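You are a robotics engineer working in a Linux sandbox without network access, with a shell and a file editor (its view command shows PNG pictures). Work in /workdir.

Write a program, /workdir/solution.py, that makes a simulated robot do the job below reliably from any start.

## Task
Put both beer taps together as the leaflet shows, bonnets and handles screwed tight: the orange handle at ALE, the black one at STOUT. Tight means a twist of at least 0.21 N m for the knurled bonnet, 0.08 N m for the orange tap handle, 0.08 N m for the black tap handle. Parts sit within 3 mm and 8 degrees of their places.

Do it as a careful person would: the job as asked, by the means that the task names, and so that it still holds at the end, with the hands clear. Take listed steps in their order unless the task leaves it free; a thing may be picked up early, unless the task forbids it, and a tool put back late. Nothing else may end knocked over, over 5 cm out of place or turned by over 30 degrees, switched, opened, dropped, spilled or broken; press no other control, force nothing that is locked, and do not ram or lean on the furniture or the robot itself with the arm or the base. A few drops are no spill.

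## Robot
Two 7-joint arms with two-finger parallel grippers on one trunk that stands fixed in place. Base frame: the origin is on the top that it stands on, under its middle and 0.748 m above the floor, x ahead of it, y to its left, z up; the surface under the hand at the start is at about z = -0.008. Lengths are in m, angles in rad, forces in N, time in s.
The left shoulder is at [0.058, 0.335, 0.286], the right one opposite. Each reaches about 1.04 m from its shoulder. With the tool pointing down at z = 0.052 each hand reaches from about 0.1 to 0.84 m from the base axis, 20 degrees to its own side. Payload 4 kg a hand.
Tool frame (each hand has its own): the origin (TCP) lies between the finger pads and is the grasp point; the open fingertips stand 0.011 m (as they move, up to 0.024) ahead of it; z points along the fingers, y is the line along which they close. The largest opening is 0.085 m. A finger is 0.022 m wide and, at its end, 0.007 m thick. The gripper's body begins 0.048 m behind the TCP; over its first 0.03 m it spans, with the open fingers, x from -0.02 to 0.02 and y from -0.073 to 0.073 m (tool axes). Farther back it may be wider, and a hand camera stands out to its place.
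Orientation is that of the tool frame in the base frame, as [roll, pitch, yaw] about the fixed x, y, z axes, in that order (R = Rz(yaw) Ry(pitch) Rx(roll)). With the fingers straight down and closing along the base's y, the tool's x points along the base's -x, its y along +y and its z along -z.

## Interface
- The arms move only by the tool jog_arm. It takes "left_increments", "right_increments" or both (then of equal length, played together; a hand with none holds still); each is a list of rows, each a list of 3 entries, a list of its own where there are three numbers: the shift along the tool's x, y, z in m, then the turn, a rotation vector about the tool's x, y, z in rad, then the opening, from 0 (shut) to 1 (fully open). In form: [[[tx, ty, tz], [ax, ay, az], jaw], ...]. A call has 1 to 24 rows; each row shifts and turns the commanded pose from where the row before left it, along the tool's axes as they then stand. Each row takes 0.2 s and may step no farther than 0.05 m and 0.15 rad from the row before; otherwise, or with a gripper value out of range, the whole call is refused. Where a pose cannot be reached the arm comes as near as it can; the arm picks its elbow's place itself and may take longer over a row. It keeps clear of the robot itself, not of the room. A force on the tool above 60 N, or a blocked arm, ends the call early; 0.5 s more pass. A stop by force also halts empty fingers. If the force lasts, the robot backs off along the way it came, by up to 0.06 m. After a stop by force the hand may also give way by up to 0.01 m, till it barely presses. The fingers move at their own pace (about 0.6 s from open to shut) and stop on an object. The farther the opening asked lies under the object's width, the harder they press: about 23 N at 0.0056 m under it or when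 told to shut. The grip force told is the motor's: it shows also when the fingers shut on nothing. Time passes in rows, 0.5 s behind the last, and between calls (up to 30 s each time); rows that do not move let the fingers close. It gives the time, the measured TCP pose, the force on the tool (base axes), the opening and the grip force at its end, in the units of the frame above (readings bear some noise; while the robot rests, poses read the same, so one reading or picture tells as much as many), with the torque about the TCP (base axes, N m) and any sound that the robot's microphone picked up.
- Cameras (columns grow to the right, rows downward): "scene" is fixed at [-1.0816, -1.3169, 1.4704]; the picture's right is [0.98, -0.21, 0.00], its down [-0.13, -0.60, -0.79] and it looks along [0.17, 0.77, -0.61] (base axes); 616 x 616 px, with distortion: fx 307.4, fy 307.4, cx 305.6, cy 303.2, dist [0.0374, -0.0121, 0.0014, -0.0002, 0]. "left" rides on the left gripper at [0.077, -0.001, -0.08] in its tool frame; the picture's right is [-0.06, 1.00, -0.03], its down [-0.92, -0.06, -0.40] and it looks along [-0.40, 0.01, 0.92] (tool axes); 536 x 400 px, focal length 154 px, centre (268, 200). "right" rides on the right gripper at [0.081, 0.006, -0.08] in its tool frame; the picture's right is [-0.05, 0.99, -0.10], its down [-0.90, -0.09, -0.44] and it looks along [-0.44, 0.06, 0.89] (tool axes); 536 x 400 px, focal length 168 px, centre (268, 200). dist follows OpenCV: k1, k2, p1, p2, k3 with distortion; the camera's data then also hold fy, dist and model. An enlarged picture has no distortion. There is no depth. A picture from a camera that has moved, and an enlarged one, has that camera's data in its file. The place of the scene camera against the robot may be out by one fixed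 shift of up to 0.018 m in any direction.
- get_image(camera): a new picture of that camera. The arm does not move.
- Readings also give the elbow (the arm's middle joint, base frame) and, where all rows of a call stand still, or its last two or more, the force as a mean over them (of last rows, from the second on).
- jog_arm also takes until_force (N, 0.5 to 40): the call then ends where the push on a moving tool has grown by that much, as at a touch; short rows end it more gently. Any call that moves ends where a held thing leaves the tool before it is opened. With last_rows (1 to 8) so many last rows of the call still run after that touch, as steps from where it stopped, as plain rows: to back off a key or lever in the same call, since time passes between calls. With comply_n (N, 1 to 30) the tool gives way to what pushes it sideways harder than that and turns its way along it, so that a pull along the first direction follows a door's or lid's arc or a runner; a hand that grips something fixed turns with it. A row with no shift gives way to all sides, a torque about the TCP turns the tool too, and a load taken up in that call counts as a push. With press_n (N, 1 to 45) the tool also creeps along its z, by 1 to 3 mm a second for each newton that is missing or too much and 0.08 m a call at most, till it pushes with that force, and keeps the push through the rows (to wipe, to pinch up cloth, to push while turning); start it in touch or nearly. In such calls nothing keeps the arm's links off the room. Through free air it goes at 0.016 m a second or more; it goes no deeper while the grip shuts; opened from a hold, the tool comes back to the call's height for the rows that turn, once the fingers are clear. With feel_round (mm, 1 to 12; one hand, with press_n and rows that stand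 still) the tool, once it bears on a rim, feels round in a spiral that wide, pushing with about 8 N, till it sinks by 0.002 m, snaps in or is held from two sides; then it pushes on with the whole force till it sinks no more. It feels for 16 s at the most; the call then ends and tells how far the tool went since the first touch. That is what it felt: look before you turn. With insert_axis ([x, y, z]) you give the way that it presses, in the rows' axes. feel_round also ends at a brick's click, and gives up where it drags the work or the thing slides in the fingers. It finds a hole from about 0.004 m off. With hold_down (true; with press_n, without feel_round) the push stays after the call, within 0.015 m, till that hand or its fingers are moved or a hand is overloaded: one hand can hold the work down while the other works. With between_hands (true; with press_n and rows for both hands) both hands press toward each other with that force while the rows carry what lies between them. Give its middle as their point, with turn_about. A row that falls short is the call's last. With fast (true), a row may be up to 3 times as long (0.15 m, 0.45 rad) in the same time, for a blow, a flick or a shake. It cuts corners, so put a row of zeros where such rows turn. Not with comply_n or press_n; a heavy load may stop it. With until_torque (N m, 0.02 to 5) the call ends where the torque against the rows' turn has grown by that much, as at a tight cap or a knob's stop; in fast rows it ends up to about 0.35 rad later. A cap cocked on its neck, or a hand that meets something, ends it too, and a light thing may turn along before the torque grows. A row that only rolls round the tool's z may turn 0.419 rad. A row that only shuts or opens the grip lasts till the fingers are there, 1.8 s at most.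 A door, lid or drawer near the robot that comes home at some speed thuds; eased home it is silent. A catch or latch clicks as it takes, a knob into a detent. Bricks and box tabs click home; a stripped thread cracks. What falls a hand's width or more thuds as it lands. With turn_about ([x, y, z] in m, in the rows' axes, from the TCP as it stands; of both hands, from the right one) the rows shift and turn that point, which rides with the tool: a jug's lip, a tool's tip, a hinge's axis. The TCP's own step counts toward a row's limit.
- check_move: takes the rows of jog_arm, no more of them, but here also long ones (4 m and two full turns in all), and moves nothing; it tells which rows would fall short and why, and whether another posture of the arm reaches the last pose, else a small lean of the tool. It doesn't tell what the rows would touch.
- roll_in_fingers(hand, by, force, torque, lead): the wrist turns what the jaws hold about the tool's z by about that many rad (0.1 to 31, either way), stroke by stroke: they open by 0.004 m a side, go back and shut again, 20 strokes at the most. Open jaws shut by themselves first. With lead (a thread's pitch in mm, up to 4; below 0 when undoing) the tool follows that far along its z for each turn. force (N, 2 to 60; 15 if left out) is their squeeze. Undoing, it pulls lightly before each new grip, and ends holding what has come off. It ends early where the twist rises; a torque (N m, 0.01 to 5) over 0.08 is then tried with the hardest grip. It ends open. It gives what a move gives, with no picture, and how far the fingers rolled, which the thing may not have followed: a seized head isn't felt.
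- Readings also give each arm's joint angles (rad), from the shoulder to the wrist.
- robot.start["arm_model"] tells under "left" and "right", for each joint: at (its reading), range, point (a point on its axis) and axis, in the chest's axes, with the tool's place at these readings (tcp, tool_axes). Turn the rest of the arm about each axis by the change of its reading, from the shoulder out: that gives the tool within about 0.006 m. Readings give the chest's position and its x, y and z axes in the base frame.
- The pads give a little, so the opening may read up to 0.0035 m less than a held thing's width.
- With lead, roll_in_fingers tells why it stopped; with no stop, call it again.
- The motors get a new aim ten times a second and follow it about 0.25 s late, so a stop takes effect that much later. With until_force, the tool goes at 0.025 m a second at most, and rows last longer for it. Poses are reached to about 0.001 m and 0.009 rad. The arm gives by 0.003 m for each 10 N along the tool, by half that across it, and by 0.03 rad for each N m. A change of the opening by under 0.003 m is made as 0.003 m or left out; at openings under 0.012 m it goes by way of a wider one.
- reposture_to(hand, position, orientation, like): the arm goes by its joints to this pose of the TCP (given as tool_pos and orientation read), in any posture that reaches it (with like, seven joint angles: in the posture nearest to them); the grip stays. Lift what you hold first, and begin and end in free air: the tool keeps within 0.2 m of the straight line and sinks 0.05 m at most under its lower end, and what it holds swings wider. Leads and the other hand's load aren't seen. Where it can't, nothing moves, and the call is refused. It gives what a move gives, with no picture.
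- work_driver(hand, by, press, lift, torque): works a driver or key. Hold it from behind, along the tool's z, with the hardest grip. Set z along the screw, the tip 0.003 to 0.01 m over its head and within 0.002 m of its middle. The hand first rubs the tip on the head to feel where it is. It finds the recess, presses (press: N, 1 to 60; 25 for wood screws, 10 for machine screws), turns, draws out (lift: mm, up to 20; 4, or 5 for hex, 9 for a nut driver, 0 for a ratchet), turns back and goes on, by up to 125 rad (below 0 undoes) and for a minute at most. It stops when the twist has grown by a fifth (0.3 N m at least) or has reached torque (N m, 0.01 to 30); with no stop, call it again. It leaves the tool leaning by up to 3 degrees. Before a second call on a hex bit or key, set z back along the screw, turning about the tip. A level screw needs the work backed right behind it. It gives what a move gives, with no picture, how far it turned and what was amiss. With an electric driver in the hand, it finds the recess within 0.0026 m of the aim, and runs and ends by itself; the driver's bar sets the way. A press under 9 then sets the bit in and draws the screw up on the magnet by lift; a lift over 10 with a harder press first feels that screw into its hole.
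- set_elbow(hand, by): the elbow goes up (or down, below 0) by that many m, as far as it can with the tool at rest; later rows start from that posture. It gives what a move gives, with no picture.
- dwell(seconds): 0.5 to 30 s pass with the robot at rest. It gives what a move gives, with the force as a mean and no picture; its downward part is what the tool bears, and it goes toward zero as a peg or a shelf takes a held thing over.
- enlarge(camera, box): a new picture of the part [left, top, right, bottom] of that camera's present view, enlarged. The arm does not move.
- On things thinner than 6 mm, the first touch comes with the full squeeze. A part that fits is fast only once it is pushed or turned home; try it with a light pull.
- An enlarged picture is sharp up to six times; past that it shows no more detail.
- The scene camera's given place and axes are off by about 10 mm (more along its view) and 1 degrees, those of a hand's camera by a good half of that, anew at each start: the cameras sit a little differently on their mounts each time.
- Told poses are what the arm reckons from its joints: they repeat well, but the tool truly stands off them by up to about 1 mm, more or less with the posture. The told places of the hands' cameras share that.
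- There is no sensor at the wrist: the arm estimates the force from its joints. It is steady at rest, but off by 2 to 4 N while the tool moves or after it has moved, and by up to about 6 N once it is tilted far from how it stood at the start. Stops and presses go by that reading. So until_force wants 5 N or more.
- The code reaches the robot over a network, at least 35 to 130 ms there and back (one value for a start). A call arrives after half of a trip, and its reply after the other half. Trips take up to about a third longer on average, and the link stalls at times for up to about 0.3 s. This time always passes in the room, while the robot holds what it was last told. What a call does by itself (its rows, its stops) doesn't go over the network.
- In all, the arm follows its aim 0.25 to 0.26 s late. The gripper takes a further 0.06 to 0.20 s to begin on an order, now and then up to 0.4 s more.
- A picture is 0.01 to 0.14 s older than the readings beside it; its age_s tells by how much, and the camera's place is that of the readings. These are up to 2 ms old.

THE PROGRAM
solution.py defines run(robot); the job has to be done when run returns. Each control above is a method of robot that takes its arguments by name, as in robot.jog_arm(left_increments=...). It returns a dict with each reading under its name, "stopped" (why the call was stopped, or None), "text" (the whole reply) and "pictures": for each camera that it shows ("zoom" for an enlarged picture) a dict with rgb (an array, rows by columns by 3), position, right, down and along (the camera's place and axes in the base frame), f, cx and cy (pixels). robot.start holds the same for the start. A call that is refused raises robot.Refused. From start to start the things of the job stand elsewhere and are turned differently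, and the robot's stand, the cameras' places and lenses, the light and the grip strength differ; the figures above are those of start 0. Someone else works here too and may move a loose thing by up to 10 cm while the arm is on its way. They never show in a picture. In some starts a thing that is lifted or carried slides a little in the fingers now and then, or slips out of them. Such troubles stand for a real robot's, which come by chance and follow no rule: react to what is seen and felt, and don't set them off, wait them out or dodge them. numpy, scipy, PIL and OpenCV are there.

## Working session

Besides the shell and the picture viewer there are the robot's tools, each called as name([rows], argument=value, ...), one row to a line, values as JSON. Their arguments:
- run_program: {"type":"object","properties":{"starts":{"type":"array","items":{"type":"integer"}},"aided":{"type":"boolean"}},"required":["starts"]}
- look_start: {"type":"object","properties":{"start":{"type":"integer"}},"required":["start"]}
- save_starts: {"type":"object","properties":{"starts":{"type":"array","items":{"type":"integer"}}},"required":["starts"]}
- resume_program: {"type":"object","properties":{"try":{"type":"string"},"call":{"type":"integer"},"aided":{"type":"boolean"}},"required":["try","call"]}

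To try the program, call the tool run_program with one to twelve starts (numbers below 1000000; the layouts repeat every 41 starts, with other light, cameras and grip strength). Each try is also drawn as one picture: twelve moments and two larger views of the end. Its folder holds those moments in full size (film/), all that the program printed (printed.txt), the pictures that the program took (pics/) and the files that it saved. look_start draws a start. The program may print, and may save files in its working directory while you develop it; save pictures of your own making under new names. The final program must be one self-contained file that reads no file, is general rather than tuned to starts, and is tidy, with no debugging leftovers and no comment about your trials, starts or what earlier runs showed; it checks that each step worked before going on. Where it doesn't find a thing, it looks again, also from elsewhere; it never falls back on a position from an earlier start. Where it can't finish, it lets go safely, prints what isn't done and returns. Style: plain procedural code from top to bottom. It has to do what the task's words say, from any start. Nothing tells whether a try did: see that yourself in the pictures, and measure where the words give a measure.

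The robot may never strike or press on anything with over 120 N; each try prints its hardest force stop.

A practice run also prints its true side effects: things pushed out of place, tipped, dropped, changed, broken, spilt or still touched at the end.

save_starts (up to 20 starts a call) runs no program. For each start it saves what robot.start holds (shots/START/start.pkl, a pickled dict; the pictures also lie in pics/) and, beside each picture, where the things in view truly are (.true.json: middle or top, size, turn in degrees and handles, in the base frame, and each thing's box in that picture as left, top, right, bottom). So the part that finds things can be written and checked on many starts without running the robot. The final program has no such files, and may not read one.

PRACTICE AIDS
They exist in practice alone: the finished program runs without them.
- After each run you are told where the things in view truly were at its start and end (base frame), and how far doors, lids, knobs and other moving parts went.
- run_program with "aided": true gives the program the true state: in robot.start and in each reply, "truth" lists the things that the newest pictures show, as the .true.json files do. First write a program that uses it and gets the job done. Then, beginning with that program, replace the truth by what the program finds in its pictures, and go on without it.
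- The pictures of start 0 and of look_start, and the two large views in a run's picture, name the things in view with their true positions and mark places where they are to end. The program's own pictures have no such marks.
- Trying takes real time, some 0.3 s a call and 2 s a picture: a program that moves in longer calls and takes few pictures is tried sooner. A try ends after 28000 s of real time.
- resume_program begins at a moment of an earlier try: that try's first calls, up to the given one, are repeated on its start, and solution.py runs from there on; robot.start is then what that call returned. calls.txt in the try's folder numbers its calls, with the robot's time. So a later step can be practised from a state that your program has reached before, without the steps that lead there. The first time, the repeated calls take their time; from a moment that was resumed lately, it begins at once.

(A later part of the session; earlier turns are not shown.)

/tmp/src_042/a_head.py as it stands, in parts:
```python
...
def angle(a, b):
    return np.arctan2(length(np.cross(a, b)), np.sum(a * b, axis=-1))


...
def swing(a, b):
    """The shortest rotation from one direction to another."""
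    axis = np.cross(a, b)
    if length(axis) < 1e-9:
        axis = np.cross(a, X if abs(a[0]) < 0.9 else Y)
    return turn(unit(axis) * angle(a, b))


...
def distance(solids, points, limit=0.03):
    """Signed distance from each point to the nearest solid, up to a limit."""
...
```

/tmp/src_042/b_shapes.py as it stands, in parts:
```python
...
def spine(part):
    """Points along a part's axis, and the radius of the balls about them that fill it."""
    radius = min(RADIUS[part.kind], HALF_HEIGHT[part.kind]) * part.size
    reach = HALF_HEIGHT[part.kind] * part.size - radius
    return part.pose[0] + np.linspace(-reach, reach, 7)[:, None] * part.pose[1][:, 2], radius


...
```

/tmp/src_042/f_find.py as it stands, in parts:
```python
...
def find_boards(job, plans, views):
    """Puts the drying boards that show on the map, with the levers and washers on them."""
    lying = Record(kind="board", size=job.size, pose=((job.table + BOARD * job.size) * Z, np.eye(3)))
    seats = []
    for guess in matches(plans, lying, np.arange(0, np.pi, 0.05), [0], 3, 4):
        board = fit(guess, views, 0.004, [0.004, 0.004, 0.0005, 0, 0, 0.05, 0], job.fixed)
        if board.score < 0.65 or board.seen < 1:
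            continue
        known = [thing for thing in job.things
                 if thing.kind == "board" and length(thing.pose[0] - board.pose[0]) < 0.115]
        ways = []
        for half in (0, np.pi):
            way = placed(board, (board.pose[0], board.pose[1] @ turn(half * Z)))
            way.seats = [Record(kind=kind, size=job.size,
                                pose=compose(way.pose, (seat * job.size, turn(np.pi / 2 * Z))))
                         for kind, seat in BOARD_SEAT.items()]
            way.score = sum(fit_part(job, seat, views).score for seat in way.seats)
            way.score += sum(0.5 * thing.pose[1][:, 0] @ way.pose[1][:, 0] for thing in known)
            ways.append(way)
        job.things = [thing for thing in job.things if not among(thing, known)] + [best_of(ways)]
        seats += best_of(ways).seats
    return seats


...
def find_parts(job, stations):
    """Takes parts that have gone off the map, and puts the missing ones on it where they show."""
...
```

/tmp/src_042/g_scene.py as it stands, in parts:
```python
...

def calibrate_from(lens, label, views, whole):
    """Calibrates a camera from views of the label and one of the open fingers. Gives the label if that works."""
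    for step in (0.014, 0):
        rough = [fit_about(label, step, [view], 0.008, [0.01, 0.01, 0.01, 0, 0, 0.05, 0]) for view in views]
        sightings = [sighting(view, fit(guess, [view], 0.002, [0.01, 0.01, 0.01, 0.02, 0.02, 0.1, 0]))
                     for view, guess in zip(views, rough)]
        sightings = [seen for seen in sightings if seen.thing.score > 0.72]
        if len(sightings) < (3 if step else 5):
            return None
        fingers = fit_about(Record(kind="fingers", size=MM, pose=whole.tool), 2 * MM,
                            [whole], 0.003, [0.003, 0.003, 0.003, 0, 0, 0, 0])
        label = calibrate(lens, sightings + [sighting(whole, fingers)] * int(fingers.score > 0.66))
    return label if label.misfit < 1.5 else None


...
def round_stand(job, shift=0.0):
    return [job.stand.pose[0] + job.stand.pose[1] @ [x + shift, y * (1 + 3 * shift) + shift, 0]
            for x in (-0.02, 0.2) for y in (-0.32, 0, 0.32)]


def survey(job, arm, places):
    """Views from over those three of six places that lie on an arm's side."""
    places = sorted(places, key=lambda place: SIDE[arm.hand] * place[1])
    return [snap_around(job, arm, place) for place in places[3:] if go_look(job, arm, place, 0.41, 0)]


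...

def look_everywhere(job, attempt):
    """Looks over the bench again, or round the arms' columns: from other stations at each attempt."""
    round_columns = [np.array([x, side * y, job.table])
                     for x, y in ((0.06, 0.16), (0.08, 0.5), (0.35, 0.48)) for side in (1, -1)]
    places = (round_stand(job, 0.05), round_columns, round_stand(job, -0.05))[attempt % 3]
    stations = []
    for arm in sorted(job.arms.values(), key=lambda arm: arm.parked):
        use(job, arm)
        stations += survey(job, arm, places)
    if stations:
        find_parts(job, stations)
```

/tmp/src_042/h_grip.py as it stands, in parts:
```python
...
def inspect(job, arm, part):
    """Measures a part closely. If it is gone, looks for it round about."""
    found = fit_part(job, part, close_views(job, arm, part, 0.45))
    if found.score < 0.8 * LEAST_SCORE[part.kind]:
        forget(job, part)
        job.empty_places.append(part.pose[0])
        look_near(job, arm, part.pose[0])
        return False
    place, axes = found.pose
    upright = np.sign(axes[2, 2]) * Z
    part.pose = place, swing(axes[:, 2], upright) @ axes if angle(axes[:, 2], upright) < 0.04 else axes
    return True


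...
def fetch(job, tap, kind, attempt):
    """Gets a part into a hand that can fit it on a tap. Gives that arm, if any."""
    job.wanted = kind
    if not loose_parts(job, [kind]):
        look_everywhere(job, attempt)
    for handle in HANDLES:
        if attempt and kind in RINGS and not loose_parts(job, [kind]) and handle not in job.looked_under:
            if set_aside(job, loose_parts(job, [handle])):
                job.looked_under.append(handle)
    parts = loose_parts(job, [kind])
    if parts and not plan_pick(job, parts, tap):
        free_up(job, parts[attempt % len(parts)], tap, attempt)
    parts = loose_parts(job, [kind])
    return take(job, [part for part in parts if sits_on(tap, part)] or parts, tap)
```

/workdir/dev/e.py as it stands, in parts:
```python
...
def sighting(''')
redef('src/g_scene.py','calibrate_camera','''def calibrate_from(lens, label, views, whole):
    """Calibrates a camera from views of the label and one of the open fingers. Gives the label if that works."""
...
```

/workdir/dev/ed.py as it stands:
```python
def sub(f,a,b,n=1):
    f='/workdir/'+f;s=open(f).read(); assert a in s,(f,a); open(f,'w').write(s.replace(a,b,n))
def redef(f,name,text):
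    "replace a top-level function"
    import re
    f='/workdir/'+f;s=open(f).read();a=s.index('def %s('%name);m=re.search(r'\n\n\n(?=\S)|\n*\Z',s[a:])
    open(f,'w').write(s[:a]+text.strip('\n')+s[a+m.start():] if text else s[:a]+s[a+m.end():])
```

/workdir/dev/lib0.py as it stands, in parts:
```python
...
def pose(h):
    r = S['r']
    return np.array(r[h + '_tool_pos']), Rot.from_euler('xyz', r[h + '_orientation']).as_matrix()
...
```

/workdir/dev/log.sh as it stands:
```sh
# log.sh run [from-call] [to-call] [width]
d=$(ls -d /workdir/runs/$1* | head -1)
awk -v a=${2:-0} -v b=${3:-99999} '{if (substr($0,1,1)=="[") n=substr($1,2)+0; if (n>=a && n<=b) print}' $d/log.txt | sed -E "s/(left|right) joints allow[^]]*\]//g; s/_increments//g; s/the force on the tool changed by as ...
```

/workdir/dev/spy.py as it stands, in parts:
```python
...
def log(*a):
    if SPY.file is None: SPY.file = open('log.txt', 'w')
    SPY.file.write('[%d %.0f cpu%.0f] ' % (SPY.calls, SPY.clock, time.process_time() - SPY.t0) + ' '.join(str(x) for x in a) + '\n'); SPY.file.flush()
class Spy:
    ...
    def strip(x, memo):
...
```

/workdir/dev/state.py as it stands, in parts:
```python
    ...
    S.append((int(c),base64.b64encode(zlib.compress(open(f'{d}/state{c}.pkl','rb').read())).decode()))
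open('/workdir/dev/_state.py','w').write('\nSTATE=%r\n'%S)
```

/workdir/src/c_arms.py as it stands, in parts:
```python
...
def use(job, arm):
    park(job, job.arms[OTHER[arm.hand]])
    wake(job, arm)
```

```bash
cd /workdir && sh dev/log.sh 043_start68 430 900 230 | grep -E '> |^ bonnet|CHECK' | head -80; cat src/i_fit.py | sed -n 110,225p
```

```text
[435 737] > find_parts [6] -> None 
 bonnet p [291.3 133. 78.9] z [ 0.002 -0.004 1. ] score 0.68 seen 1.8
 bonnet p [232. 107.5 1.8] z [-0.994 -0.108 -0.019] score 0.45 seen 3.5
[435 737] > plan_pick -> None 
[460 785] > find_parts [3] -> None 
 bonnet p [291.3 133. 78.9] z [ 0.002 -0.004 1. ] score 0.68 seen 1.8
 bonnet p [240.9 -7.1 5.1] z [-0.05 0.929 -0.367] score 0.37 seen 2.4
[460 785] > inspect left <bonnet p [232. 107.5 1.8] z [-0.994 -0.108 -0.019] score 0.45 seen 3.5> -> False 
[460 785] > plan_pick -> None 
[460 785] > plan_pick -> None 
[488 840] > find_parts [3] -> None 
 bonnet p [291.3 133. 78.9] z [ 0.002 -0.004 1. ] score 0.68 seen 1.8
[488 840] > inspect right <bonnet p [240.9 -7.1 5.1] z [-0.05 0.929 -0.367] score 0.37 seen 2.4> -> False 
[488 840] > plan_pick -> None 
[529 899] > find_parts [6] -> None 
 bonnet p [291.3 133. 78.9] z [ 0.002 -0.004 1. ] score 0.68 seen 1.8
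 bonnet p [227.2 116.3 11.1] z [-0.981 -0.056 -0.184] score 0.42 seen 5.9
[529 899] > plan_pick -> None 
[535 935] > inspect left <bonnet p [226.2 115.5 15. ] z [-0.959 -0.056 0.277] score 0.42 seen 5.9> -> True 
[535 935] > plan_pick -> right <bonnet p [226.2 115.5 15. ] z [-0.959 -0.056 0.277] score 0.42 seen 5.9> <grip p [213. 115. 29.] z [ 0.69 0.04 -0.72] gap 42 cost 3.08> 
[535 935] > plan_pick -> right <bonnet p [226.2 115.5 15. ] z [-0.959 -0.056 0.277] score 0.42 seen 5.9> <grip p [213. 115. 29.] z [ 0.69 0.04 -0.72] gap 42 cost 3.08> 
[564 972] > find_parts [3] -> None 
 bonnet p [291.3 133. 78.9] z [ 0.002 -0.004 1. ] score 0.68 seen 1.8
[564 972] > inspect right <bonnet p [226.2 115.5 15. ] z [-0.959 -0.056 0.277] score 0.42 seen 5.9> -> False 
[605 1028] > find_parts [6] -> None 
 bonnet p [291.3 133. 78.9] z [ 0.002 -0.004 1. ] score 0.68 seen 1.8
 bonnet p [231.4 107.5 2. ] z [ 0.998 0.058 -0.038] score 0.56 seen 3.7
[605 1028] > plan_pick -> None 
[632 1081] > find_parts [3] -> None 
 bonnet p [291.3 133. 78.9] z [ 0.002 -0.004 1. ] score 0.68 seen 1.8
[632 1081] > inspect left <bonnet p [231.4 107.5 2. ] z [ 0.998 0.058 -0.038] score 0.56 seen 3.7> -> False 
[632 1081] > plan_pick -> None 
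[676 1153] > find_parts [6] -> None 
 bonnet p [291.3 133. 78.9] z [ 0.002 -0.004 1. ] score 0.68 seen 1.8
 bonnet p [266.3 113.3 14.3] z [-0.083 0.015 -0.996] score 0.58 seen 0.9
[676 1153] > plan_pick -> None 
[706 1215] > find_parts [3] -> None 
 bonnet p [291.3 133. 78.9] z [ 0.002 -0.004 1. ] score 0.68 seen 1.8
 bonnet p [ 398.6 -137.4 -0. ] z [ 0.645 0.761 -0.072] score 0.34 seen 1.0
[706 1215] > inspect left <bonnet p [266.3 113.3 14.3] z [-0.083 0.015 -0.996] score 0.58 seen 0.9> -> False 
[706 1215] > plan_pick -> None 
[706 1215] > plan_pick -> None 
[734 1269] > find_parts [3] -> None 
 bonnet p [291.3 133. 78.9] z [ 0.002 -0.004 1. ] score 0.68 seen 1.8
[734 1269] > inspect right <bonnet p [ 398.6 -137.4 -0. ] z [ 0.645 0.761 -0.072] score 0.34 seen 1.0> -> False 
[734 1269] > plan_pick -> None 
[775 1325] > find_parts [6] -> None 
 bonnet p [291.3 133. 78.9] z [ 0.002 -0.004 1. ] score 0.68 seen 1.8
 bonnet p [224.8 156. 13.8] z [ 0.061 -0.992 -0.108] score 0.42 seen 3.8
[775 1325] > plan_pick -> None 
[781 1362] > inspect left <bonnet p [224.6 156.4 9. ] z [ 0.054 -0.929 -0.367] score 0.42 seen 3.8> -> True 
[781 1362] > plan_pick -> None 
[781 1362] > plan_pick -> right <bonnet p [224.6 156.4 9. ] z [ 0.054 -0.929 -0.367] score 0.42 seen 3.8> <grip p [219. 154. 30.] z [ 0.24 0.12 -0.96] gap 42 cost 3.30> 
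[781 1362] > plan_pick -> right <bonnet p [224.6 156.4 9. ] z [ 0.054 -0.929 -0.367] score 0.42 seen 3.8> <grip p [219. 154. 30.] z [ 0.24 0.12 -0.96] gap 42 cost 3.30> 
[811 1398] > find_parts [3] -> None 
 bonnet p [291.3 133. 78.9] z [ 0.002 -0.004 1. ] score 0.68 seen 1.8
[811 1398] > inspect right <bonnet p [224.6 156.4 9. ] z [ 0.054 -0.929 -0.367] score 0.42 seen 3.8> -> False 
[811 1398] > set_aside [1] -> False 
[811 1398] > plan_pick -> None 
[856 1475] > find_parts [6] -> None 
 bonnet p [291.3 133. 78.9] z [ 0.002 -0.004 1. ] score 0.68 seen 1.8
 bonnet p [221.8 86.6 10.5] z [ 0.053 -0.981 0.188] score 0.36 seen 1.5
[856 1475] > plan_pick -> left <bonnet p [221.8 86.6 10.5] z [ 0.053 -0.981 0.188] score 0.36 seen 1.5> <grip p [217. 81. 30.] z [ 0.15 0.57 -0.8 ] gap 42 cost 4.40> 
[856 1475] > plan_pick -> left <bonnet p [221.8 86.6 10.5] z [ 0.053 -0.981 0.188] score 0.36 seen 1.5> <grip p [217. 81. 30.] z [ 0.15 0.57 -0.8 ] gap 42 cost 4.40> 
[857 1507] > NO TRAVEL <genexpr> left [0.0735 0.4252 0.339 ] [0.0888 0.0889 0.1406] [ 0. 0. -1.]
[885 1533] > find_parts [3] -> None 
 bonnet p [291.3 133. 78.9] z [ 0.002 -0.004 1. ] score 0.68 seen 1.8
[885 1533] > inspect left <bonnet p [221.8 86.6 10.5] z [ 0.053 -0.981 0.188] score 0.36 seen 1.5> -> False 
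 if attempt > globals().get(MAX_ATTEMPT, 9): raise RuntimeError(too many attempts)
[885 1533] CHECKPOINT 885 end
        twist(job, arm, angles, press_n=4, until_torque=0.25)


def see_on_tap(job, arm, tap, kind):
    """The part as it sits on a tap: home, higher up, or hanging on the stem's tip. None if it isn't there."""
    home = Record(kind=kind, size=job.size, pose=shifted(tap.pose, HOME[kind] * job.size * Z))
    standing_in = placed(home, shifted(home.pose, 0.006 * Z))
    upright = [shifted(home.pose, lift * Z) for lift in np.arange(0, 0.036, 0.005)]
    hanging = [(top_of(tap.parts["lever"]) - 0.0055 * Z, turn(tilt))
               for tilt in circle(0.58, 0, 16)[0] if kind == "bonnet"]
    for steep, poses, play in ((0.7, upright, 0.05), (0.4, upright + hanging, 0.2)):
        job.things.append(standing_in)
        views = close_views(job, arm, standing_in, steep, 0.025)
        forget(job, standing_in)
        how = views, 0.003, [0.002, 0.002, 0.004, play, play, 0, 0], scenery(job)
        found = best_of(fit(placed(home, pose), *how) for pose in poses)
        if found.score < 0.5:
            found = fit_about(found, 1.5 * MM, *how)
        if found.score > LEAST_SCORE[kind] and rise(tap, found) > -3.5 * MM:
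            return found
    return None


def grip_on_tap(job, arm, part):
    """Takes a part that sits on a tap from straight above, with the wrist wound back."""
    at, width, depth, _ = np.array(HOLDS[part.kind][0]) * job.size
    place = part.pose[0] + at * part.pose[1][:, 2] + (fingertip(width) - depth) * Z
    return any(grasp(job, arm, part, Record(pose=(place, rolled(arm.hand, place, -Z, roll)), width=width,
                                            gap=width + 0.012, way=Z)) for roll in (-2.6, -1.6, 0.0))


def roll_part(job, arm, by, torque):
    job.reading = job.robot.roll_in_fingers(hand=arm.hand, by=by, force=20, torque=torque,
                                            lead=float(np.copysign(PITCH, by)))
    arm.aim, arm.gap = tool_pose(job, arm), finger_gap(job, arm)
    return job.reading["stopped"]


def tighten(job, arm):
    """Turns a part against its seat in short pulls. Gives the twist that it has borne twice.

    The twist is read at rest, as the drop in the wrist's moment when the fingers open.
    """
    def roll(*angles):
        jog(job, arm, [(arm.aim[0], arm.aim[1] @ turn(by * Z)) for by in angles])
        return job.reading[arm.hand + "_moment"][2]

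    need, borne = TIGHT[arm.load.kind], [0]
    roll(*np.arange(0, min(0.5 - wrist_roll(job, arm), 0) - 0.1, -0.3))
    for pulls in range(22):
        arm.gap = 0
        held = roll(0, min(0.05 + need / 4 + 0.01 * pulls, 0.105))
        arm.gap = arm.load.width + 0.007
        borne = sorted(borne + [held - roll(0)])
        if borne[-2] > need + (0.04 if pulls < 12 else 0) or (pulls > 6 and borne[-1] < 0.6 * need):
            break
    return borne[-2]


def screw_home(job, arm, tap, part):
    """Screws a part down till it is tight, and sees that it is home; a cocked one is undone first."""
    kind, cocked = part.kind, False
    for attempt in range(4):
        job.things.append(part)
        gripped = grip_on_tap(job, arm, part)
        forget(job, part)
        borne = 0
        if gripped and cocked:
            roll_part(job, arm, -9, 0.4)
        elif gripped:
            start_thread(job, arm)
            if any(roll_part(job, arm, 10, TIGHT[kind] + 0.05) for _ in range(3)) or attempt:
                borne = tighten(job, arm)
        if gripped:
            let_go(job, arm)
        part = see_on_tap(job, arm, tap, kind)
        if not part:
            return None
        part.borne, home = borne, rise(tap, part) < SEATED
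        if home and borne > TIGHT[kind] * (0.7 if attempt else 1):
            return part
        cocked = borne > 0.7 * TIGHT[kind] and not home and attempt < 2
    job.things.append(part)
    tap.jammed = True
    return None


def install(job, tap, kind):
    """Fetches a part and fits it on a tap, again if need be, till it is seen to be home."""
    for attempt in range(12):
        arm = fetch(job, tap, kind, attempt)
        if not arm:
            continue
        went_on = put_on(job, arm, tap)
        place, part = arm.aim[0], None
        if went_on or not still_holds(job, arm):
            part = see_on_tap(job, arm, tap, kind)
        if part and kind in TIGHT and rise(tap, part) < 0.01:
            part = screw_home(job, arm, tap, part)
        if tap.jammed:
            return False
        if still_holds(job, arm):
            tidy_up(job, arm)
        elif not part:
            look_near(job, arm, place)
        else:
            job.things.append(part)
            if rise(tap, part) < SEATED and angle(part.pose[1][:, 2], Z) < np.radians(7):
                tap.parts[kind] = part
                return True
    return False
```

```bash
cd /workdir && sh dev/log.sh 043_start68 435 435 200 | grep -vE '^\[.* \. '; sh dev/log.sh 043_start68 564 564 200 | grep -vE '^\[.* \. '; sed -n 1,225p src/b_shapes.py
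```

```text
[435 737] > find_parts [6] -> None 
 orange handle p [ 383.4 -178.8 1.3] z [-0.604 -0.797 0.032] score 0.69 seen 4.0
 black handle p [341.8 253. 2.8] z [0.999 0.029 0.033] score 0.57 seen 3.6
 collar p [ 431.9 -117.6 -3.9] z [0.003 0.013 1. ] score 0.79 seen 4.4
 lever p [291.9 133.2 83. ] z [-0.002 0.001 1. ] score 0.75 seen 1.0
 lever p [297.9 20.3 83. ] z [-0.001 -0.007 1. ] score 0.68 seen 1.0
 washer p [291.5 132.8 81.2] z [-0.002 -0. 1. ] score 0.80 seen 1.7
 washer p [298.4 20.2 81.1] z [ 0. -0.004 1. ] score 0.79 seen 1.7
 bonnet p [291.3 133. 78.9] z [ 0.002 -0.004 1. ] score 0.68 seen 1.8
 board p [249.2 370. 8.3] z [ 0. -0. 1.] score 1.04 seen 4.5
 board p [ 261.6 -204.3 8.3] z [ 0. -0. 1.] score 0.99 seen 3.4
 board p [301.1 98.9 9.4] z [0. 0. 1.] score 0.31 seen 3.5
 collar p [378. 283.8 -4.2] z [-0.001 0.001 1. ] score 0.85 seen 5.5
 bonnet p [232. 107.5 1.8] z [-0.994 -0.108 -0.019] score 0.45 seen 3.5
[435 737] > plan_pick -> None 
[564 972] > find_parts [3] -> None 
 orange handle p [ 383.4 -178.8 1.3] z [-0.604 -0.797 0.032] score 0.69 seen 4.0
 black handle p [341.8 253. 2.8] z [0.999 0.029 0.033] score 0.57 seen 3.6
 collar p [ 431.9 -117.6 -3.9] z [0.003 0.013 1. ] score 0.79 seen 4.4
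 lever p [291.9 133.2 83. ] z [-0.002 0.001 1. ] score 0.75 seen 1.0
 lever p [297.9 20.3 83. ] z [-0.001 -0.007 1. ] score 0.68 seen 1.0
 washer p [291.5 132.8 81.2] z [-0.002 -0. 1. ] score 0.80 seen 1.7
 washer p [298.4 20.2 81.1] z [ 0. -0.004 1. ] score 0.79 seen 1.7
 bonnet p [291.3 133. 78.9] z [ 0.002 -0.004 1. ] score 0.68 seen 1.8
 board p [301.1 98.9 9.4] z [0. 0. 1.] score 0.31 seen 3.5
 collar p [378. 283.8 -4.2] z [-0.001 0.001 1. ] score 0.85 seen 5.5
 board p [ 261.8 -204.4 7.7] z [-0. -0. 1.] score 0.97 seen 4.7
 board p [249.3 370.7 8.4] z [-0. 0. 1.] score 1.06 seen 2.8
[564 972] > inspect right <bonnet p [226.2 115.5 15. ] z [-0.959 -0.056 0.277] score 0.42 seen 5.9> -> False 
# ---------------------------------------------------------------- shapes, in mm

# Cross sections (radius, height) of the turned parts, about their middles, as fitted.
HANDLE = [(0.1, 52.5), (6.2, 52.5), (12.9, 43.2), (13.3, 41.5), (13.1, 30.0), (8.6, -24.0),
          (9.5, -35.2), (9.4, -35.22), (9.4, -52.5), (4.1, -52.5)]
SECTION = {
    "lever": [(0.1, 30.0), (3.9, 30.0), (3.9, -6.0), (6.8, -11.5), (0.1, -18.3)],
    "washer": [(4.45, -2.5), (4.45, 2.5), (9.87, 2.5), (9.87, -2.5)],
    "bonnet": [(4.85, 8.5), (14.2, 8.5), (14.75, 6.2), (14.75, -8.5), (11.05, -8.5)],
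    "collar": [(4.45, -5.0), (4.45, 5.0), (9.07, 5.0), (9.07, -5.0)],
    "orange handle": HANDLE,
    "black handle": HANDLE,
}
HALF_HEIGHT = {kind: max(z for _, z in section) for kind, section in SECTION.items()}
RADIUS = {kind: max(r for r, _ in section) for kind, section in SECTION.items()}
HANDLES = ("orange handle", "black handle")
RINGS = ("washer", "bonnet", "collar")

# The stand's axes: origin in the middle of its label, x toward the back plate.
PLATE = 5.0
NECKS = np.array([(67.3, 58.0, 84.7), (67.3, -58.0, 84.7)])

# A drying board's axes: origin in the middle of its top, x along its length.
BOARD = 18.0
BOARD_SEAT = {"lever": np.array([-45.0, 30.0, 18.6]), "washer": np.array([-55.0, -30.0, 10.0])}

# The edges that a finger's pad shows to its own camera when the hand is wide open, in tool axes.
PAD_EDGES = [((11.5, 43.8, -26), (11.5, 43.8, 6)), ((11.5, 49.1, -26), (11.5, 49.1, -2)),
             ((11.5, 43.8, -27), (11.5, 49.1, -27)), ((11.5, 42, 7.1), (11.5, 48.7, 7.1)),
             ((-5.5, 42.6, 10.6), (6.5, 42.6, 10.6)), ((-10, 42.6, -25), (-10, 42.6, 6))]

BASE = np.zeros(3), np.eye(3)
LEVER_CORE = [rod(BASE, (0, 0, -8), (0, 0, 28.8), 3.7, 1), box(BASE, (-5.6, -1.8, -29.8), (5.6, 1.8, -12), 1)]
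ROBOT_BODY = [rod(BASE, (0, 0, -20), (0, 0, 55), 51), box(BASE, (-120, -35, 40), (72, 35, 80)),
              rod(BASE, (0, 0, 60), (-150, 0, 720), 32), box(BASE, (-180, -70, 720), (-30, 70, 880)),
              *(rod(BASE, (60, y, 0), (60, y, 160), 48) for y in (330, -330)),
              *(rod(BASE, (60, y, 160), (60, y, 345), 56) for y in (330, -330)),
              *(box(BASE, (10, y - 50, -20), (110, y + 50, 0)) for y in (330, -330))]


def rectangle(x0, x1, y0, y1, z, step=3.0):
    """Points and tangents along a level rectangle's sides, short of the corners."""
    corners = np.array([(x0, y0, z), (x1, y0, z), (x1, y1, z), (x0, y1, z)], float)
    return joined([line(a, b, step, 4.0) for a, b in zip(corners, np.roll(corners, -1, axis=0))])


def line(a, b, step, inset=0.0):
    a, b = np.array(a, float), np.array(b, float)
    along = np.linspace(inset, length(b - a) - inset, max(int(length(b - a) / step), 2))
    return a + along[:, None] * unit(b - a), np.tile(unit(b - a), (len(along), 1))


def circle(radius, height, count=48):
    around = np.arange(count) * 2 * np.pi / count
    cos, sin = np.cos(around)[:, None], np.sin(around)[:, None]
    return radius * (cos * X + sin * Y) + height * Z, cos * Y - sin * X


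def joined(curves):
    return tuple(np.vstack(column) for column in zip(*curves))


def turned_outline(section, eye):
    """The rims and flanks of a turned part that show from the eye."""
    corners = np.array(section)
    sides = np.roll(corners, -1, axis=0) - corners
    normals = unit(sides[:, ::-1] * [-1, 1])
    step = max(1.0, np.ptp(corners[:, 1]) / 55)
    away, bearing = np.hypot(eye[0], eye[1]) + 1e-6, np.arctan2(eye[1], eye[0])
    curves = []
    for k, (radius, height) in enumerate(corners):
        faces = [n for n in (normals[k - 1], normals[k]) if n[0] > -0.5]
        if normals[k - 1] @ normals[k] < 0.85 and radius > 1:
            points, tangents = circle(radius, height, max(int(5 * radius / step), 28))
            outward = (points[:, :2] @ eye[:2]) / radius - radius
            shows = np.any([n[0] * outward + n[1] * (eye[2] - height) > 0 for n in faces], axis=0)
            curves.append((points[shows], tangents[shows]))
        if normals[k, 0] > 0.3:
            cos = (radius - normals[k, 1] / normals[k, 0] * (eye[2] - height)) / away
            count = round(length(sides[k]) / step * away / length(eye))
            if abs(cos) < 0.97 and count:
                flank = corners[k] + (np.arange(count)[:, None] + 0.5) / count * sides[k]
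                for around in (bearing - np.arccos(cos), bearing + np.arccos(cos)):
                    plane = np.array([(np.cos(around), np.sin(around), 0), Z])
                    curves.append((flank @ plane, np.tile(unit(sides[k]) @ plane, (count, 1))))
    return joined(curves)


def lever_outline(eye):
    """What shows of a lever's top face, stem, ball and flat tang."""
    middle, side = -11.5 * Z, 3.9 * unit(np.cross(Z, eye))
    rim, tangents = (part @ swing(Z, unit(eye - middle)).T for part in circle(6.8, 0, 32))
    tang = np.array([(5.8, 2, -30), (-5.8, 2, -30), (-5.8, -2, -30), (5.8, -2, -30)])
    points, tangents = joined([
        circle(3, 30, 28), (middle + rim, tangents),
        *(line(way * side - 5 * Z, way * side + 28 * Z, 1.6 / max(np.sin(angle(eye, Z)), 0.1)) for way in (1, -1)),
        *(line(a, b, 1.1, 0.7) for a, b in zip(tang, np.roll(tang, 1, axis=0))),
        *(line(a, a + 9 * Z, 1.6, 0.7) for a in tang)])
    sight = unit(points - eye)
    behind_ball = (length(np.cross(sight, middle - eye)) < 6.6) & (length(points - eye) > length(middle - eye))
    shows = ~behind_ball & ~hidden(LEVER_CORE, eye, points)
    return points[shows], tangents[shows]


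def bonnet_outline(eye):
    """A bonnet's outside, and what shows of its bore through its open end."""
    points, tangents = circle(4.85, 4.8, 36)
    at_rim = points + (eye - points) * (-8.5 - 4.8) / min(eye[2] - 4.8, -1e-6)
    shows = length(at_rim[:, :2]) < 10.6
    return joined([turned_outline(SECTION["bonnet"], eye), (points[shows], tangents[shows])])


def outline(kind, eye):
    """Points and tangents of the edges that a thing shows to an eye, in its own axes."""
    if kind == "label":
        return joined([rectangle(-12.5, 12.5, y, y + 75.8, 0, 2) for y in (-96, 20.2)])
    if kind == "stand":
        return joined([rectangle(-17, 137, -108.5, 108.5, 0), rectangle(118.5, 127.5, -100, 100, 88)])
    if kind == "board":
        return rectangle(-85, 85, -60, 60, 0)
    if kind == "leaflet":
        corners = [(-98, -213, 0), (-98, 213, 0), (57, 213, 268), (57, -213, 268)]
        return joined([line(a, b, 10, 8) for a, b in zip(corners, np.roll(corners, -1, axis=0))])
    if kind == "fingers":
        return joined([line(*np.multiply(ends, (1, side, 1)), 1, 0.8) for ends in PAD_EDGES for side in (1, -1)])
    if kind == "neck":
        return joined([circle(9.75, 0), circle(7.12, 0)])
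    if kind == "lever":
        return lever_outline(eye)
    if kind == "bonnet":
        return bonnet_outline(eye)
    return turned_outline(SECTION[kind], eye)


def solids_of(thing):
    """The room that a thing takes up."""
    boxes, rods = [], []
    if thing.kind == "leaflet":
        sheet = compose(thing.pose, (-98 * thing.size * X, turn(0.524 * Y)))
        return [box(sheet, (-1, -215, 0), (50, 215, 311), thing.size),
                box(thing.pose, (-30, -215, 0), (98, 215, 115), thing.size)]
    if thing.kind == "stand":
        boxes = [((-17, -108.5, -PLATE), (137, 108.5, 0)), ((118.5, -100, 0), (127.5, 100, 88))]
        for x, y, z in NECKS:
            rods += [((44, y, 62), (118, y, 62), 13), ((97, y, 62), (118, y, 62), 18),
                     ((110, y, 62), (118, y, 62), 22), ((x, y, 62), (x, y, z), 10),
                     ((54, y, 52), (35, y, 35), 6), ((35, y, 38), (34, y, 12), 6)]
    elif thing.kind == "board":
        boxes = [((-85, -60, -BOARD), (85, 60, 0))]
        rods = [((40, 30, 0), (40, 30, 12), 3.6), ((-55, -30, 0), (-55, -30, 7.4), 7)]
    elif thing.kind == "lever":
        boxes = [((-6, -2, -30), (6, 2, -15))]
        rods = [((0, 0, -6), (0, 0, 30), 4), ((0, 0, -15), (0, 0, -7), 6.6)]
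    elif thing.kind in HANDLES:
        rods = [((0, 0, -52.5), (0, 0, -12), 9.3), ((0, 0, -12), (0, 0, 15), 11.2),
                ((0, 0, 15), (0, 0, 51), 13.3)]
    else:
        half = HALF_HEIGHT[thing.kind]
        rods = [((0, 0, -half), (0, 0, half), RADIUS[thing.kind])]
    return ([box(thing.pose, *corners, thing.size) for corners in boxes]
            + [rod(thing.pose, *ends, thing.size) for ends in rods])


def slab(top):
    return box(BASE, (-1, -1.5, -0.1), (1.5, 1.5, top), 1)


def spine(part):
    """Points along a part's axis, and the radius of the balls about them that fill it."""
    radius = min(RADIUS[part.kind], HALF_HEIGHT[part.kind]) * part.size
    reach = HALF_HEIGHT[part.kind] * part.size - radius
    return part.pose[0] + np.linspace(-reach, reach, 7)[:, None] * part.pose[1][:, 2], radius


def fingertip(gap):
    """How far the fingertips stand ahead of the TCP."""
    return np.interp(gap, [0, 0.017, 0.034, 0.043, 0.06, 0.085],
                     [0.024, 0.0242, 0.0231, 0.0221, 0.0191, 0.0112])


def finger_boxes(gap):
    face, tip = gap / 2 / MM, fingertip(gap) / MM
    one = [((-11, face, tip - 38), (11, face + 7, tip)),
           ((-9, face + 7, tip - 38), (9, face + 14, tip - 7)),
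           ((-16, face, tip - 55), (16, face + 20, tip - 38)),
           ((-20, face, -48), (20, face + 20, tip - 55))]
    return [np.array(corners) * [1, side, 1] for corners in one for side in (1, -1)]


def finger_links(gap):
    """The ends of rods, 14 mm thick, that fill the fingers' outer links."""
    face, tip = gap / 2 / MM, fingertip(gap) / MM
    knuckle = 8, min(55.5 + face / 3.7, 63), -63.5 - face / 1.8
    return [np.array([end, knuckle]) * [x, y, 1] for end in ((8, face + 26, tip - 51), (8, 31, -83))
            for x, y in product((1, -1), repeat=2)]


HAND_BOXES = [((-20, -43, -92), (20, 43, -48)), ((-56, -20, -116), (-30, 20, -74)),
              ((37, -22, -122), (108, 22, -68)), ((35, -48, -162), (78, 48, -132))]


def finger_solids(pose, gap):
    return ([box(pose, *corners) for corners in finger_boxes(gap)]
            + [rod(pose, *ends, 7) for ends in finger_links(gap)])


def hand_solids(pose, gap):
    return (finger_solids(pose, gap) + [box(pose, *corners) for corners in HAND_BOXES]
            + [rod(pose, (0, 0, -92), (0, 0, -350), 45)])


@lru_cache(64)
def hand_balls(gap):
    """Balls (x, y, z, radius), in m and tool axes, along the hand's edges."""
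    balls = [np.linspace([*a, 7], [*b, 7], 6) for a, b in finger_links(gap)]
    for k, corners in enumerate(finger_boxes(gap) + HAND_BOXES):
        step, radius = (5.6, 0) if k < 4 else (12, 1) if k < 8 else (15, 2) if k < 10 else (20, 4)
        ticks = [np.linspace(a, b, int(abs(b - a) / step) + 2) for a, b in zip(*corners)]
        grid = np.stack(np.meshgrid(*ticks), axis=-1).reshape(-1, 3)
        on_face = np.isclose(grid, corners[0]) | np.isclose(grid, corners[1])
        grid = grid[(on_face.sum(axis=1) > 1) | np.isclose(grid[:, 2], corners[1][2])]
        balls.append(np.column_stack([grid, np.full(len(grid), radius)]))
    return np.vstack(balls) * MM
```

```bash
cd /workdir && python3 - <<'EOF'
import glob,re
for f in sorted(glob.glob('runs/0[34]*/log.txt')):
    blocks=open(f).read().split('> find_parts')[1:]
    seen=set()
    for b in blocks:
        L=[]
        for l in b.split('\n')[1:]:
            if l.startswith('['): break
            if l.strip().startswith('board'): L.append(re.sub(r' +',' ',l.strip())[:34])
        if len(L)!=2 and len(L) not in seen:
            seen.add(len(L)); print(f.split('/')[1],len(L),L)
EOF
sed -n 1,131p src/a_head.py
```

```text
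040_start21 3 ['board p [318.9 200.5 17. ] z [ 0. ', 'board p [ 218.7 -303.3 17.1] z [ 0', 'board p [ 274.3 -113.5 13.7] z [-0']
041_start36 1 ['board p [384.2 169. 8.2] z [0. 0. ']
043_start68 3 ['board p [249.2 370. 8.3] z [ 0. -0', 'board p [ 261.6 -204.3 8.3] z [ 0.', 'board p [301.1 98.9 9.4] z [0. 0. ']
"""Puts two beer taps together: levers, washers, bonnets, collars, then handles.

Things are found by fitting their outlines to the edges in the hand cameras'
pictures. Lengths are in m unless a table says mm; a pose is (position, axes).
"""
from functools import lru_cache
from itertools import islice, product
from types import SimpleNamespace as Record

import cv2
import numpy as np
from scipy.fft import fft2, ifft2
from scipy.optimize import least_squares
from scipy.spatial.transform import Rotation

MM = 0.001
X, Y, Z = np.eye(3)
HANDS = ("left", "right")
SIDE = {"left": 1, "right": -1}
OTHER = {"left": "right", "right": "left"}
DOWN = np.diag([-1.0, 1.0, -1.0])
WIDEST = 0.085


# ---------------------------------------------------------------- geometry

def unit(v):
    return v / np.maximum(np.linalg.norm(v, axis=-1, keepdims=True), 1e-12)


def length(v):
    return np.linalg.norm(v, axis=-1)


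def turn(vector):
    return Rotation.from_rotvec(vector).as_matrix()


def turn_between(axes, other):
    """The rotation vector, in the first axes, that leads to the other axes."""
    return Rotation.from_matrix(axes.T @ other).as_rotvec()


def angle(a, b):
    return np.arctan2(length(np.cross(a, b)), np.sum(a * b, axis=-1))


def angle_about(axis, a, b):
    return np.arctan2(np.sum(np.cross(a, b) * axis, axis=-1), np.sum(a * b, axis=-1))


def swing(a, b):
    """The shortest rotation from one direction to another."""
    axis = np.cross(a, b)
    if length(axis) < 1e-9:
        axis = np.cross(a, X if abs(a[0]) < 0.9 else Y)
    return turn(unit(axis) * angle(a, b))


def compose(a, b):
    return a[0] + a[1] @ b[0], a[1] @ b[1]


def invert(a):
    return -a[1].T @ a[0], a[1].T


def shifted(pose, by):
    return pose[0] + by, pose[1]


def placed(thing, pose):
    return Record(**{**vars(thing), "pose": pose})


def among(thing, things):
    return any(thing is other for other in things)


def box(pose, low, high, size=MM):
    """A solid is (middle, axes, half sizes, whether it is a cylinder)."""
    low, high = np.array(low) * size, np.array(high) * size
    return pose[0] + pose[1] @ (low + high) / 2, pose[1], np.abs(high - low) / 2, False


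def rod(pose, start, end, radius, size=MM):
    a, b = (pose[0] + pose[1] @ np.array(p) * size for p in (start, end))
    half = np.array([radius * size, radius * size, length(b - a) / 2])
    return (a + b) / 2, swing(Z, unit(b - a)), half, True


def distance(solids, points, limit=0.03):
    """Signed distance from each point to the nearest solid, up to a limit."""
    flat = points.reshape(-1, 3)
    best = np.full(len(flat), limit)
    low, high = flat.min(axis=0, initial=9), flat.max(axis=0, initial=-9)
    for middle, axes, half, is_round in solids:
        extent = np.abs(axes) @ half + limit
        if np.any(middle + extent < low) or np.any(middle - extent > high):
            continue
        near = np.flatnonzero(np.abs(flat[:, 2] - middle[2]) < extent[2])
        for k in (0, 1):
            near = near[np.abs(flat[near, k] - middle[k]) < extent[k]]
        local = np.abs((flat[near] - middle) @ axes)
        out = local - half
        if is_round:
            out[:, 0] = np.hypot(local[:, 0], local[:, 1]) - half[0]
            out[:, 1] = -1
        found = length(np.maximum(out, 0)) + np.minimum(out.max(axis=1), 0)
        best[near] = np.minimum(best[near], found)
    return best.reshape(points.shape[:-1])


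def hidden(solids, eye, points):
    """For each point, whether a solid lies between it and the eye."""
    if not solids:
        return np.zeros(len(points), bool)
    middle, axes, half, is_round = (np.array(column) for column in zip(*solids))
    start = np.einsum("si,sij->sj", eye - middle, axes)[:, None]
    ray = (points - eye) @ axes + 1e-12
    a, b = (-half[:, None] - start) / ray, (half[:, None] - start) / ray
    enter, leave = np.minimum(a, b).max(axis=2), np.maximum(a, b).min(axis=2)
    square = np.sum(ray[..., :2] ** 2, axis=2)
    nearest = -np.sum(ray[..., :2] * start[..., :2], axis=2) / square
    chord = nearest ** 2 - (np.sum(start[..., :2] ** 2, axis=2) - half[:, :1] ** 2) / square
    chord = np.where(is_round[:, None], np.sqrt(np.maximum(chord, 0)), np.inf)
    enter, leave = np.maximum(enter, nearest - chord), np.minimum(leave, nearest + chord)
    short_of = 1 - 3 * MM / length(points - eye)
    return np.any((enter > 0) & (enter < np.minimum(leave, short_of)), axis=0)
```

```bash
cd /workdir && cp -r src /tmp/src_043 && cd dev && cat ed.py | head -30 && cd .. && python3 - <<'EOF'
import sys; sys.path.insert(0,'/workdir/dev')
from ed import *
sub('src/f_find.py',"""        if board.score < 0.65 or board.seen < 1:
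""","""        if board.score < 0.65 or board.seen < 1 or distance(job.fixed, board.pose[0], 0.05) < 0.04:
""")
sub('src/g_scene.py','''def calibrate_from(''','''def move_wall_back(job, part):
    """Keeps the wall on the map behind a part that has been seen closely."""
    middle, axes, half, is_round = job.keep_out[1]
    beyond = np.max((spine(part)[0] - middle) @ axes[:, 0]) + half[0] + 0.045
    job.keep_out[1] = middle + max(beyond, 0) * axes[:, 0], axes, half, is_round


def calibrate_from(''')
redef('src/g_scene.py','look_everywhere','''def look_everywhere(job, attempt):
    """Looks round the stand, round the arms' columns or farther out: from other stations at each attempt."""
    round_columns = [np.array([x, side * y, job.table])
                     for x, y in ((0.06, 0.16), (0.08, 0.5), (0.35, 0.48)) for side in (1, -1)]
    far_out = [job.stand.pose[0] + job.stand.pose[1] @ [x, side * y, 0]
               for x, y in ((0.12, 0.54), (0.33, 0.42), (0.3, 0.22)) for side in (1, -1)]
    places = (round_stand(job, 0.05), round_columns, far_out, round_stand(job, -0.05))[attempt % 4]
    stations = []
    for arm in sorted(job.arms.values(), key=lambda arm: arm.parked):
        use(job, arm)
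        stations += survey(job, arm, places)
    if stations:
        find_parts(job, stations)
''')
sub('src/h_grip.py','''    part.pose = place, swing(axes[:, 2], upright) @ axes if angle(axes[:, 2], upright) < 0.04 else axes
''','''    part.pose = place, swing(axes[:, 2], upright) @ axes if angle(axes[:, 2], upright) < 0.04 else axes
    move_wall_back(job, part)
''')
EOF
diff -r src /tmp/src_043; for s in 59 65 68; do echo == $s; grep -E 'CHECKPOINT|DROP' runs/043_start$s/log.txt | cut -c1-90; done; cat dev/full.py dev/one.py dev/_max.py dev/state.py
```

```text
def sub(f,a,b,n=1):
    f='/workdir/'+f;s=open(f).read(); assert a in s,(f,a); open(f,'w').write(s.replace(a,b,n))
def redef(f,name,text):
    "replace a top-level function"
    import re
    f='/workdir/'+f;s=open(f).read();a=s.index('def %s('%name);m=re.search(r'\n\n\n(?=\S)|\n*\Z',s[a:])
    open(f,'w').write(s[:a]+text.strip('\n')+s[a+m.start():] if text else s[:a]+s[a+m.end():])
diff -r src/f_find.py /tmp/src_043/f_find.py
180c180
<         if board.score < 0.65 or board.seen < 1 or distance(job.fixed, board.pose[0], 0.05) < 0.04:
---
>         if board.score < 0.65 or board.seen < 1:
diff -r src/g_scene.py /tmp/src_043/g_scene.py
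43,49d42
< def move_wall_back(job, part):
<     """Keeps the wall on the map behind a part that has been seen closely."""
<     middle, axes, half, is_round = job.keep_out[1]
<     beyond = np.max((spine(part)[0] - middle) @ axes[:, 0]) + half[0] + 0.045
<     job.keep_out[1] = middle + max(beyond, 0) * axes[:, 0], axes, half, is_round
< 
< 
157c150
<     """Looks round the stand, round the arms' columns or farther out: from other stations at each attempt."""
---
>     """Looks over the bench again, or round the arms' columns: from other stations at each attempt."""
160,162c153
<     far_out = [job.stand.pose[0] + job.stand.pose[1] @ [x, side * y, 0]
<                for x, y in ((0.12, 0.54), (0.33, 0.42), (0.3, 0.22)) for side in (1, -1)]
<     places = (round_stand(job, 0.05), round_columns, far_out, round_stand(job, -0.05))[attempt % 4]
---
>     places = (round_stand(job, 0.05), round_columns, round_stand(job, -0.05))[attempt % 3]
diff -r src/h_grip.py /tmp/src_043/h_grip.py
284d283
<     move_wall_back(job, part)
== 59
[111 137 cpu50] CHECKPOINT 111 INSTALL ALE lever
[147 217 cpu53] CHECKPOINT 147 INSTALL STOUT lever
[168 243 cpu54] > DROP lever [ 0.2928 -0.1706  0.1336]
[246 355 cpu82] CHECKPOINT 246 INSTALL ALE washer
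[271 390 cpu85] > DROP washer [ 0.2533 -0.1277  0.1247]
[330 460 cpu106] CHECKPOINT 330 INSTALL STOUT washer
[349 490 cpu109] > DROP washer [0.3729 0.1852 0.1181]
[410 564 cpu130] CHECKPOINT 410 INSTALL ALE bonnet
[431 596 cpu134] > DROP bonnet [0.3538 0.007  0.1631]
[519 790 cpu158] CHECKPOINT 519 INSTALL STOUT bonnet
[556 849 cpu164] > DROP bonnet [0.3172 0.0087 0.1489]
[743 1262 cpu519] CHECKPOINT 743 end
== 65
[103 131 cpu54] CHECKPOINT 103 INSTALL ALE lever
[124 188 cpu56] > DROP lever [ 0.3843 -0.1758  0.1141]
[187 261 cpu75] CHECKPOINT 187 INSTALL STOUT lever
[219 302 cpu78] CHECKPOINT 219 INSTALL ALE washer
[237 326 cpu81] > DROP washer [ 0.2588 -0.0387  0.1566]
[297 416 cpu119] CHECKPOINT 297 INSTALL STOUT washer
[394 651 cpu264] CHECKPOINT 394 INSTALL ALE bonnet
[418 688 cpu266] > DROP bonnet [ 0.3206 -0.111   0.1399]
[518 905 cpu296] CHECKPOINT 518 INSTALL STOUT bonnet
[794 1473 cpu541] CHECKPOINT 794 INSTALL ALE collar
[812 1499 cpu546] > DROP collar [0.2695 0.0357 0.1732]
[818 1505 cpu547] CHECKPOINT 818 INSTALL STOUT collar
[848 1546 cpu553] CHECKPOINT 848 INSTALL ALE orange handle
[874 1586 cpu557] > DROP orange handle [ 0.4238 -0.2143  0.1194]
[934 1753 cpu680] CHECKPOINT 934 end
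== 68
[101 131 cpu58] CHECKPOINT 101 INSTALL ALE lever
[130 199 cpu61] CHECKPOINT 130 INSTALL STOUT lever
[163 252 cpu65] CHECKPOINT 163 INSTALL ALE washer
[182 278 cpu68] > DROP washer [ 0.2879 -0.1266  0.1252]
[239 361 cpu96] CHECKPOINT 239 INSTALL STOUT washer
[270 410 cpu99] CHECKPOINT 270 INSTALL ALE bonnet
[290 438 cpu103] > DROP bonnet [0.2631 0.0672 0.1577]
[394 704 cpu173] CHECKPOINT 394 INSTALL STOUT bonnet
[885 1533 cpu781] CHECKPOINT 885 end
def brief(x):
    if isinstance(x, Record):
        if hasattr(x, 'arms'): return ''
        if hasattr(x, 'hand'): return x.hand
        if hasattr(x, 'parts'): return x.name
        if hasattr(x, 'kind'): return '<' + show(x) + '>'
        if hasattr(x, 'way'): return '<grip p %s z %s gap %.0f cost %.2f>' % ((x.pose[0] * 1000).round(0), x.pose[1][:, 2].round(2), x.gap * 1000, getattr(x, 'cost', 0))
        if hasattr(x, 'grip'): return '%s %s %s' % (x.arm.hand, brief(x.part), brief(x.grip))
        return ''
    if isinstance(x, list): return '[%d]' % len(x)
    return str(x).replace('\n', '')
def traced(name, after=None, args=True):
    f = globals()[name]
    def g(*a, **k):
        r = f(*a, **k)
        log('>', name, ' '.join(brief(x) for x in a) if args else '', '->', brief(r), after(r, *a) if after else '')
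        return r
    globals()[name] = g
_fit = fit
def fit(*a, **k):
    r = _fit(*a, **k)
    who = sys._getframe(1).f_code.co_name
    if who in ('grasp', 'line_up', 'see_load'):
        ax = a[1][0].tool[1]
        log('   fit', who, r.kind, 'moved', ((r.pose[0] - a[0].pose[0]) @ ax * 1000).round(1), 'turn', np.degrees(np.cross(a[0].pose[1][:, 2], r.pose[1][:, 2]) @ ax).round(1), 'score %.2f seen %.2f' % (r.score, r.seen))
    return r
_fit_about = fit_about
def fit_about(thing, step, *how):
    r = _fit_about(thing, step, *how)
    if sys._getframe(1).f_code.co_name == 'see_mouth':
        log('   fit line_up', r.kind, 'moved', ((r.pose[0] - thing.pose[0]) @ how[0][0].tool[1] * 1000).round(1), 'score %.2f seen %.2f' % (r.score, r.seen), 'WEAK' * int(r.score < 0.33))
    return r
def the_map(job): return ''.join('\n      ' + show(t) for t in job.things)
traced('plan_pick', args=False); traced('inspect'); traced('grasp', args=False); traced('pick', args=False); traced('hand_over'); traced('lay_down'); traced('tidy_up'); traced('set_aside'); traced('drag_out')
traced('put_on');traced('lower');traced('fit_load', lambda r, p, v: 'moved %s turn %.0f' % (((r.pose[0] - p.pose[0]) @ v.tool[1] * 1000).round(1), np.degrees(angle(r.pose[1][:, 2], p.pose[1][:, 2]))) + (' SLID' if length(r.pose[0] - p.pose[0]) > 0.002 or r.score < 0.45 else ''), args=False); traced('find_slot', lambda r, job, arm, tap: arm.load and '%.1f' % (1000 * rise(tap, carried(job, arm))))
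traced('line_up', lambda r, job, arm, tap, aside: arm.load and (brief(arm.load), 'rise %.1f' % (1000 * rise(tap, carried(job, arm)))))
traced('see_on_tap', lambda r, job, arm, tap, kind: r and 'rise %.1f off %s' % (1000 * rise(tap, r), ((r.pose[0] - tap.pose[0])[:2] * 1000).round(1)))
traced('tighten', lambda *a: _borne()); traced('roll_part', lambda r, job, *a: job.reading.get('fingers rolled')); traced('calibrate_camera', lambda r, *a: r and r.misfit, args=False); traced('find_parts', lambda r, job, st: the_map(job))
_travel = travel
def travel(job, arm, goal, onward=()):
    r = _travel(job, arm, goal, onward)
    if not r: log('> NO TRAVEL', sys._getframe(1).f_code.co_name, arm.hand, arm.aim[0], goal[0], goal[1][:, 2])
    return r
_jog = jog
BORNE = []
def jog(job, arm, poses, **k):
    m, f = job.reading[arm.hand + '_moment'][2], job.reading[arm.hand + '_gripper_force']
    r = _jog(job, arm, poses, **k)
    if sys._getframe(1).f_code.co_name == 'roll' and arm.gap and f > 5: BORNE.append(round(m - job.reading[arm.hand + '_moment'][2], 2)); SPY.grip = f
    if r and 'as was asked' not in r: log('> STOP', sys._getframe(1).f_code.co_name, sys._getframe(2).f_code.co_name, r)
    return r
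def _borne(*a):
    o = '%s grip %.0f' % (BORNE, getattr(SPY, 'grip', 0)); BORNE.clear(); return o
_install = install
def install(job, tap, kind):
    if kind in tap.parts: return True
    checkpoint(job, 'INSTALL %s %s' % (tap.name, kind))
    return _install(job, tap, kind)
_fetch = fetch
def fetch(job, tap, kind, attempt):
    if attempt > globals().get('MAX_ATTEMPT', 9): raise RuntimeError('too many attempts')
    return _fetch(job, tap, kind, attempt)
def test(job):
    if job.taps or learn_bench(job): assemble(job)
    stand_clear(job); report(job)
_install1 = install
def install(job, tap, kind):
    return True if kind in tap.parts else _install1(job, tap, kind) and False
MAX_ATTEMPT = 7
import sys,base64,glob,zlib
# state.py run call [run call ...] -> dev/_state.py ; the spy picks the state whose tool poses match robot.start
a=sys.argv[1:];S=[]
for r,c in zip(a[::2],a[1::2]):
    d=glob.glob(f'/workdir/runs/{r}*')[0]
    S.append((int(c),base64.b64encode(zlib.compress(open(f'{d}/state{c}.pkl','rb').read())).decode()))
open('/workdir/dev/_state.py','w').write('\nSTATE=%r\n'%S)
```

```bash
cd /workdir && python3 dev/state.py 043_start68 394 043_start59 743 043_start65 934 && sh dev/build.sh dev/spy.py dev/_state.py dev/full.py dev/one.py dev/_max.py
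```

```text
2173 solution.py
```

resume_program(try="043_start68", call=394)

```text
start 68: the program ran to its end; ended at 1029 s after 147 calls; force stops 0; side effects: none; picture: runs/044_start68/film.png
truly, at the start (base frame, m): tap lever middle [0.263, 0.421, 0.027], turned 109.0 degrees; bearing washer middle [0.205, 0.411, 0.019], turned 89.0 degrees; brass collar middle [0.378, 0.283, -0.004], turned 162.0 degrees; tap lever middle [0.287, -0.158, 0.027], turned -79.0 degrees; bearing washer middle [0.228, -0.154, 0.019], turned 88.0 degrees; brass collar middle [0.432, -0.118, -0.004], turned 97.0 degrees; knurled bonnet middle [0.173, 0.338, -0.001], turned -160.0 degrees; orange tap handle middle [0.383, -0.18, 0.003], turned -38.0 degrees; knurled bonnet middle [0.166, -0.162, -0.001], turned -45.0 degrees; black tap handle middle [0.342, 0.252, 0.003], turned -86.0 degrees; tap leaflet middle [0.609, 0.036, 0.114], turned -73.0 degrees; drying board middle [0.25, 0.37, 0.006], turned -71.0 degrees; drying board middle [0.263, -0.204, 0.006], turned -84.0 degrees
truly, at the end (base frame, m): tap lever middle [0.298, 0.02, 0.083], turned 93.0 degrees; bearing washer middle [0.299, 0.02, 0.081], turned 3.0 degrees; brass collar middle [0.378, 0.283, -0.004], turned 162.0 degrees; tap lever middle [0.292, 0.133, 0.083], turned -86.0 degrees; brass collar middle [0.432, -0.118, -0.004], turned 97.0 degrees; knurled bonnet middle [0.291, 0.133, 0.079], turned -106.0 degrees; orange tap handle middle [0.383, -0.18, 0.003], turned -38.0 degrees; knurled bonnet middle [0.298, 0.02, 0.079], turned 87.0 degrees; black tap handle middle [0.342, 0.252, 0.003], turned -86.0 degrees; drying board middle [0.262, -0.205, 0.006], turned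 -83.0 degrees
Not done at ALE: collar, handle.
Not done at STOUT: collar, handle.
```

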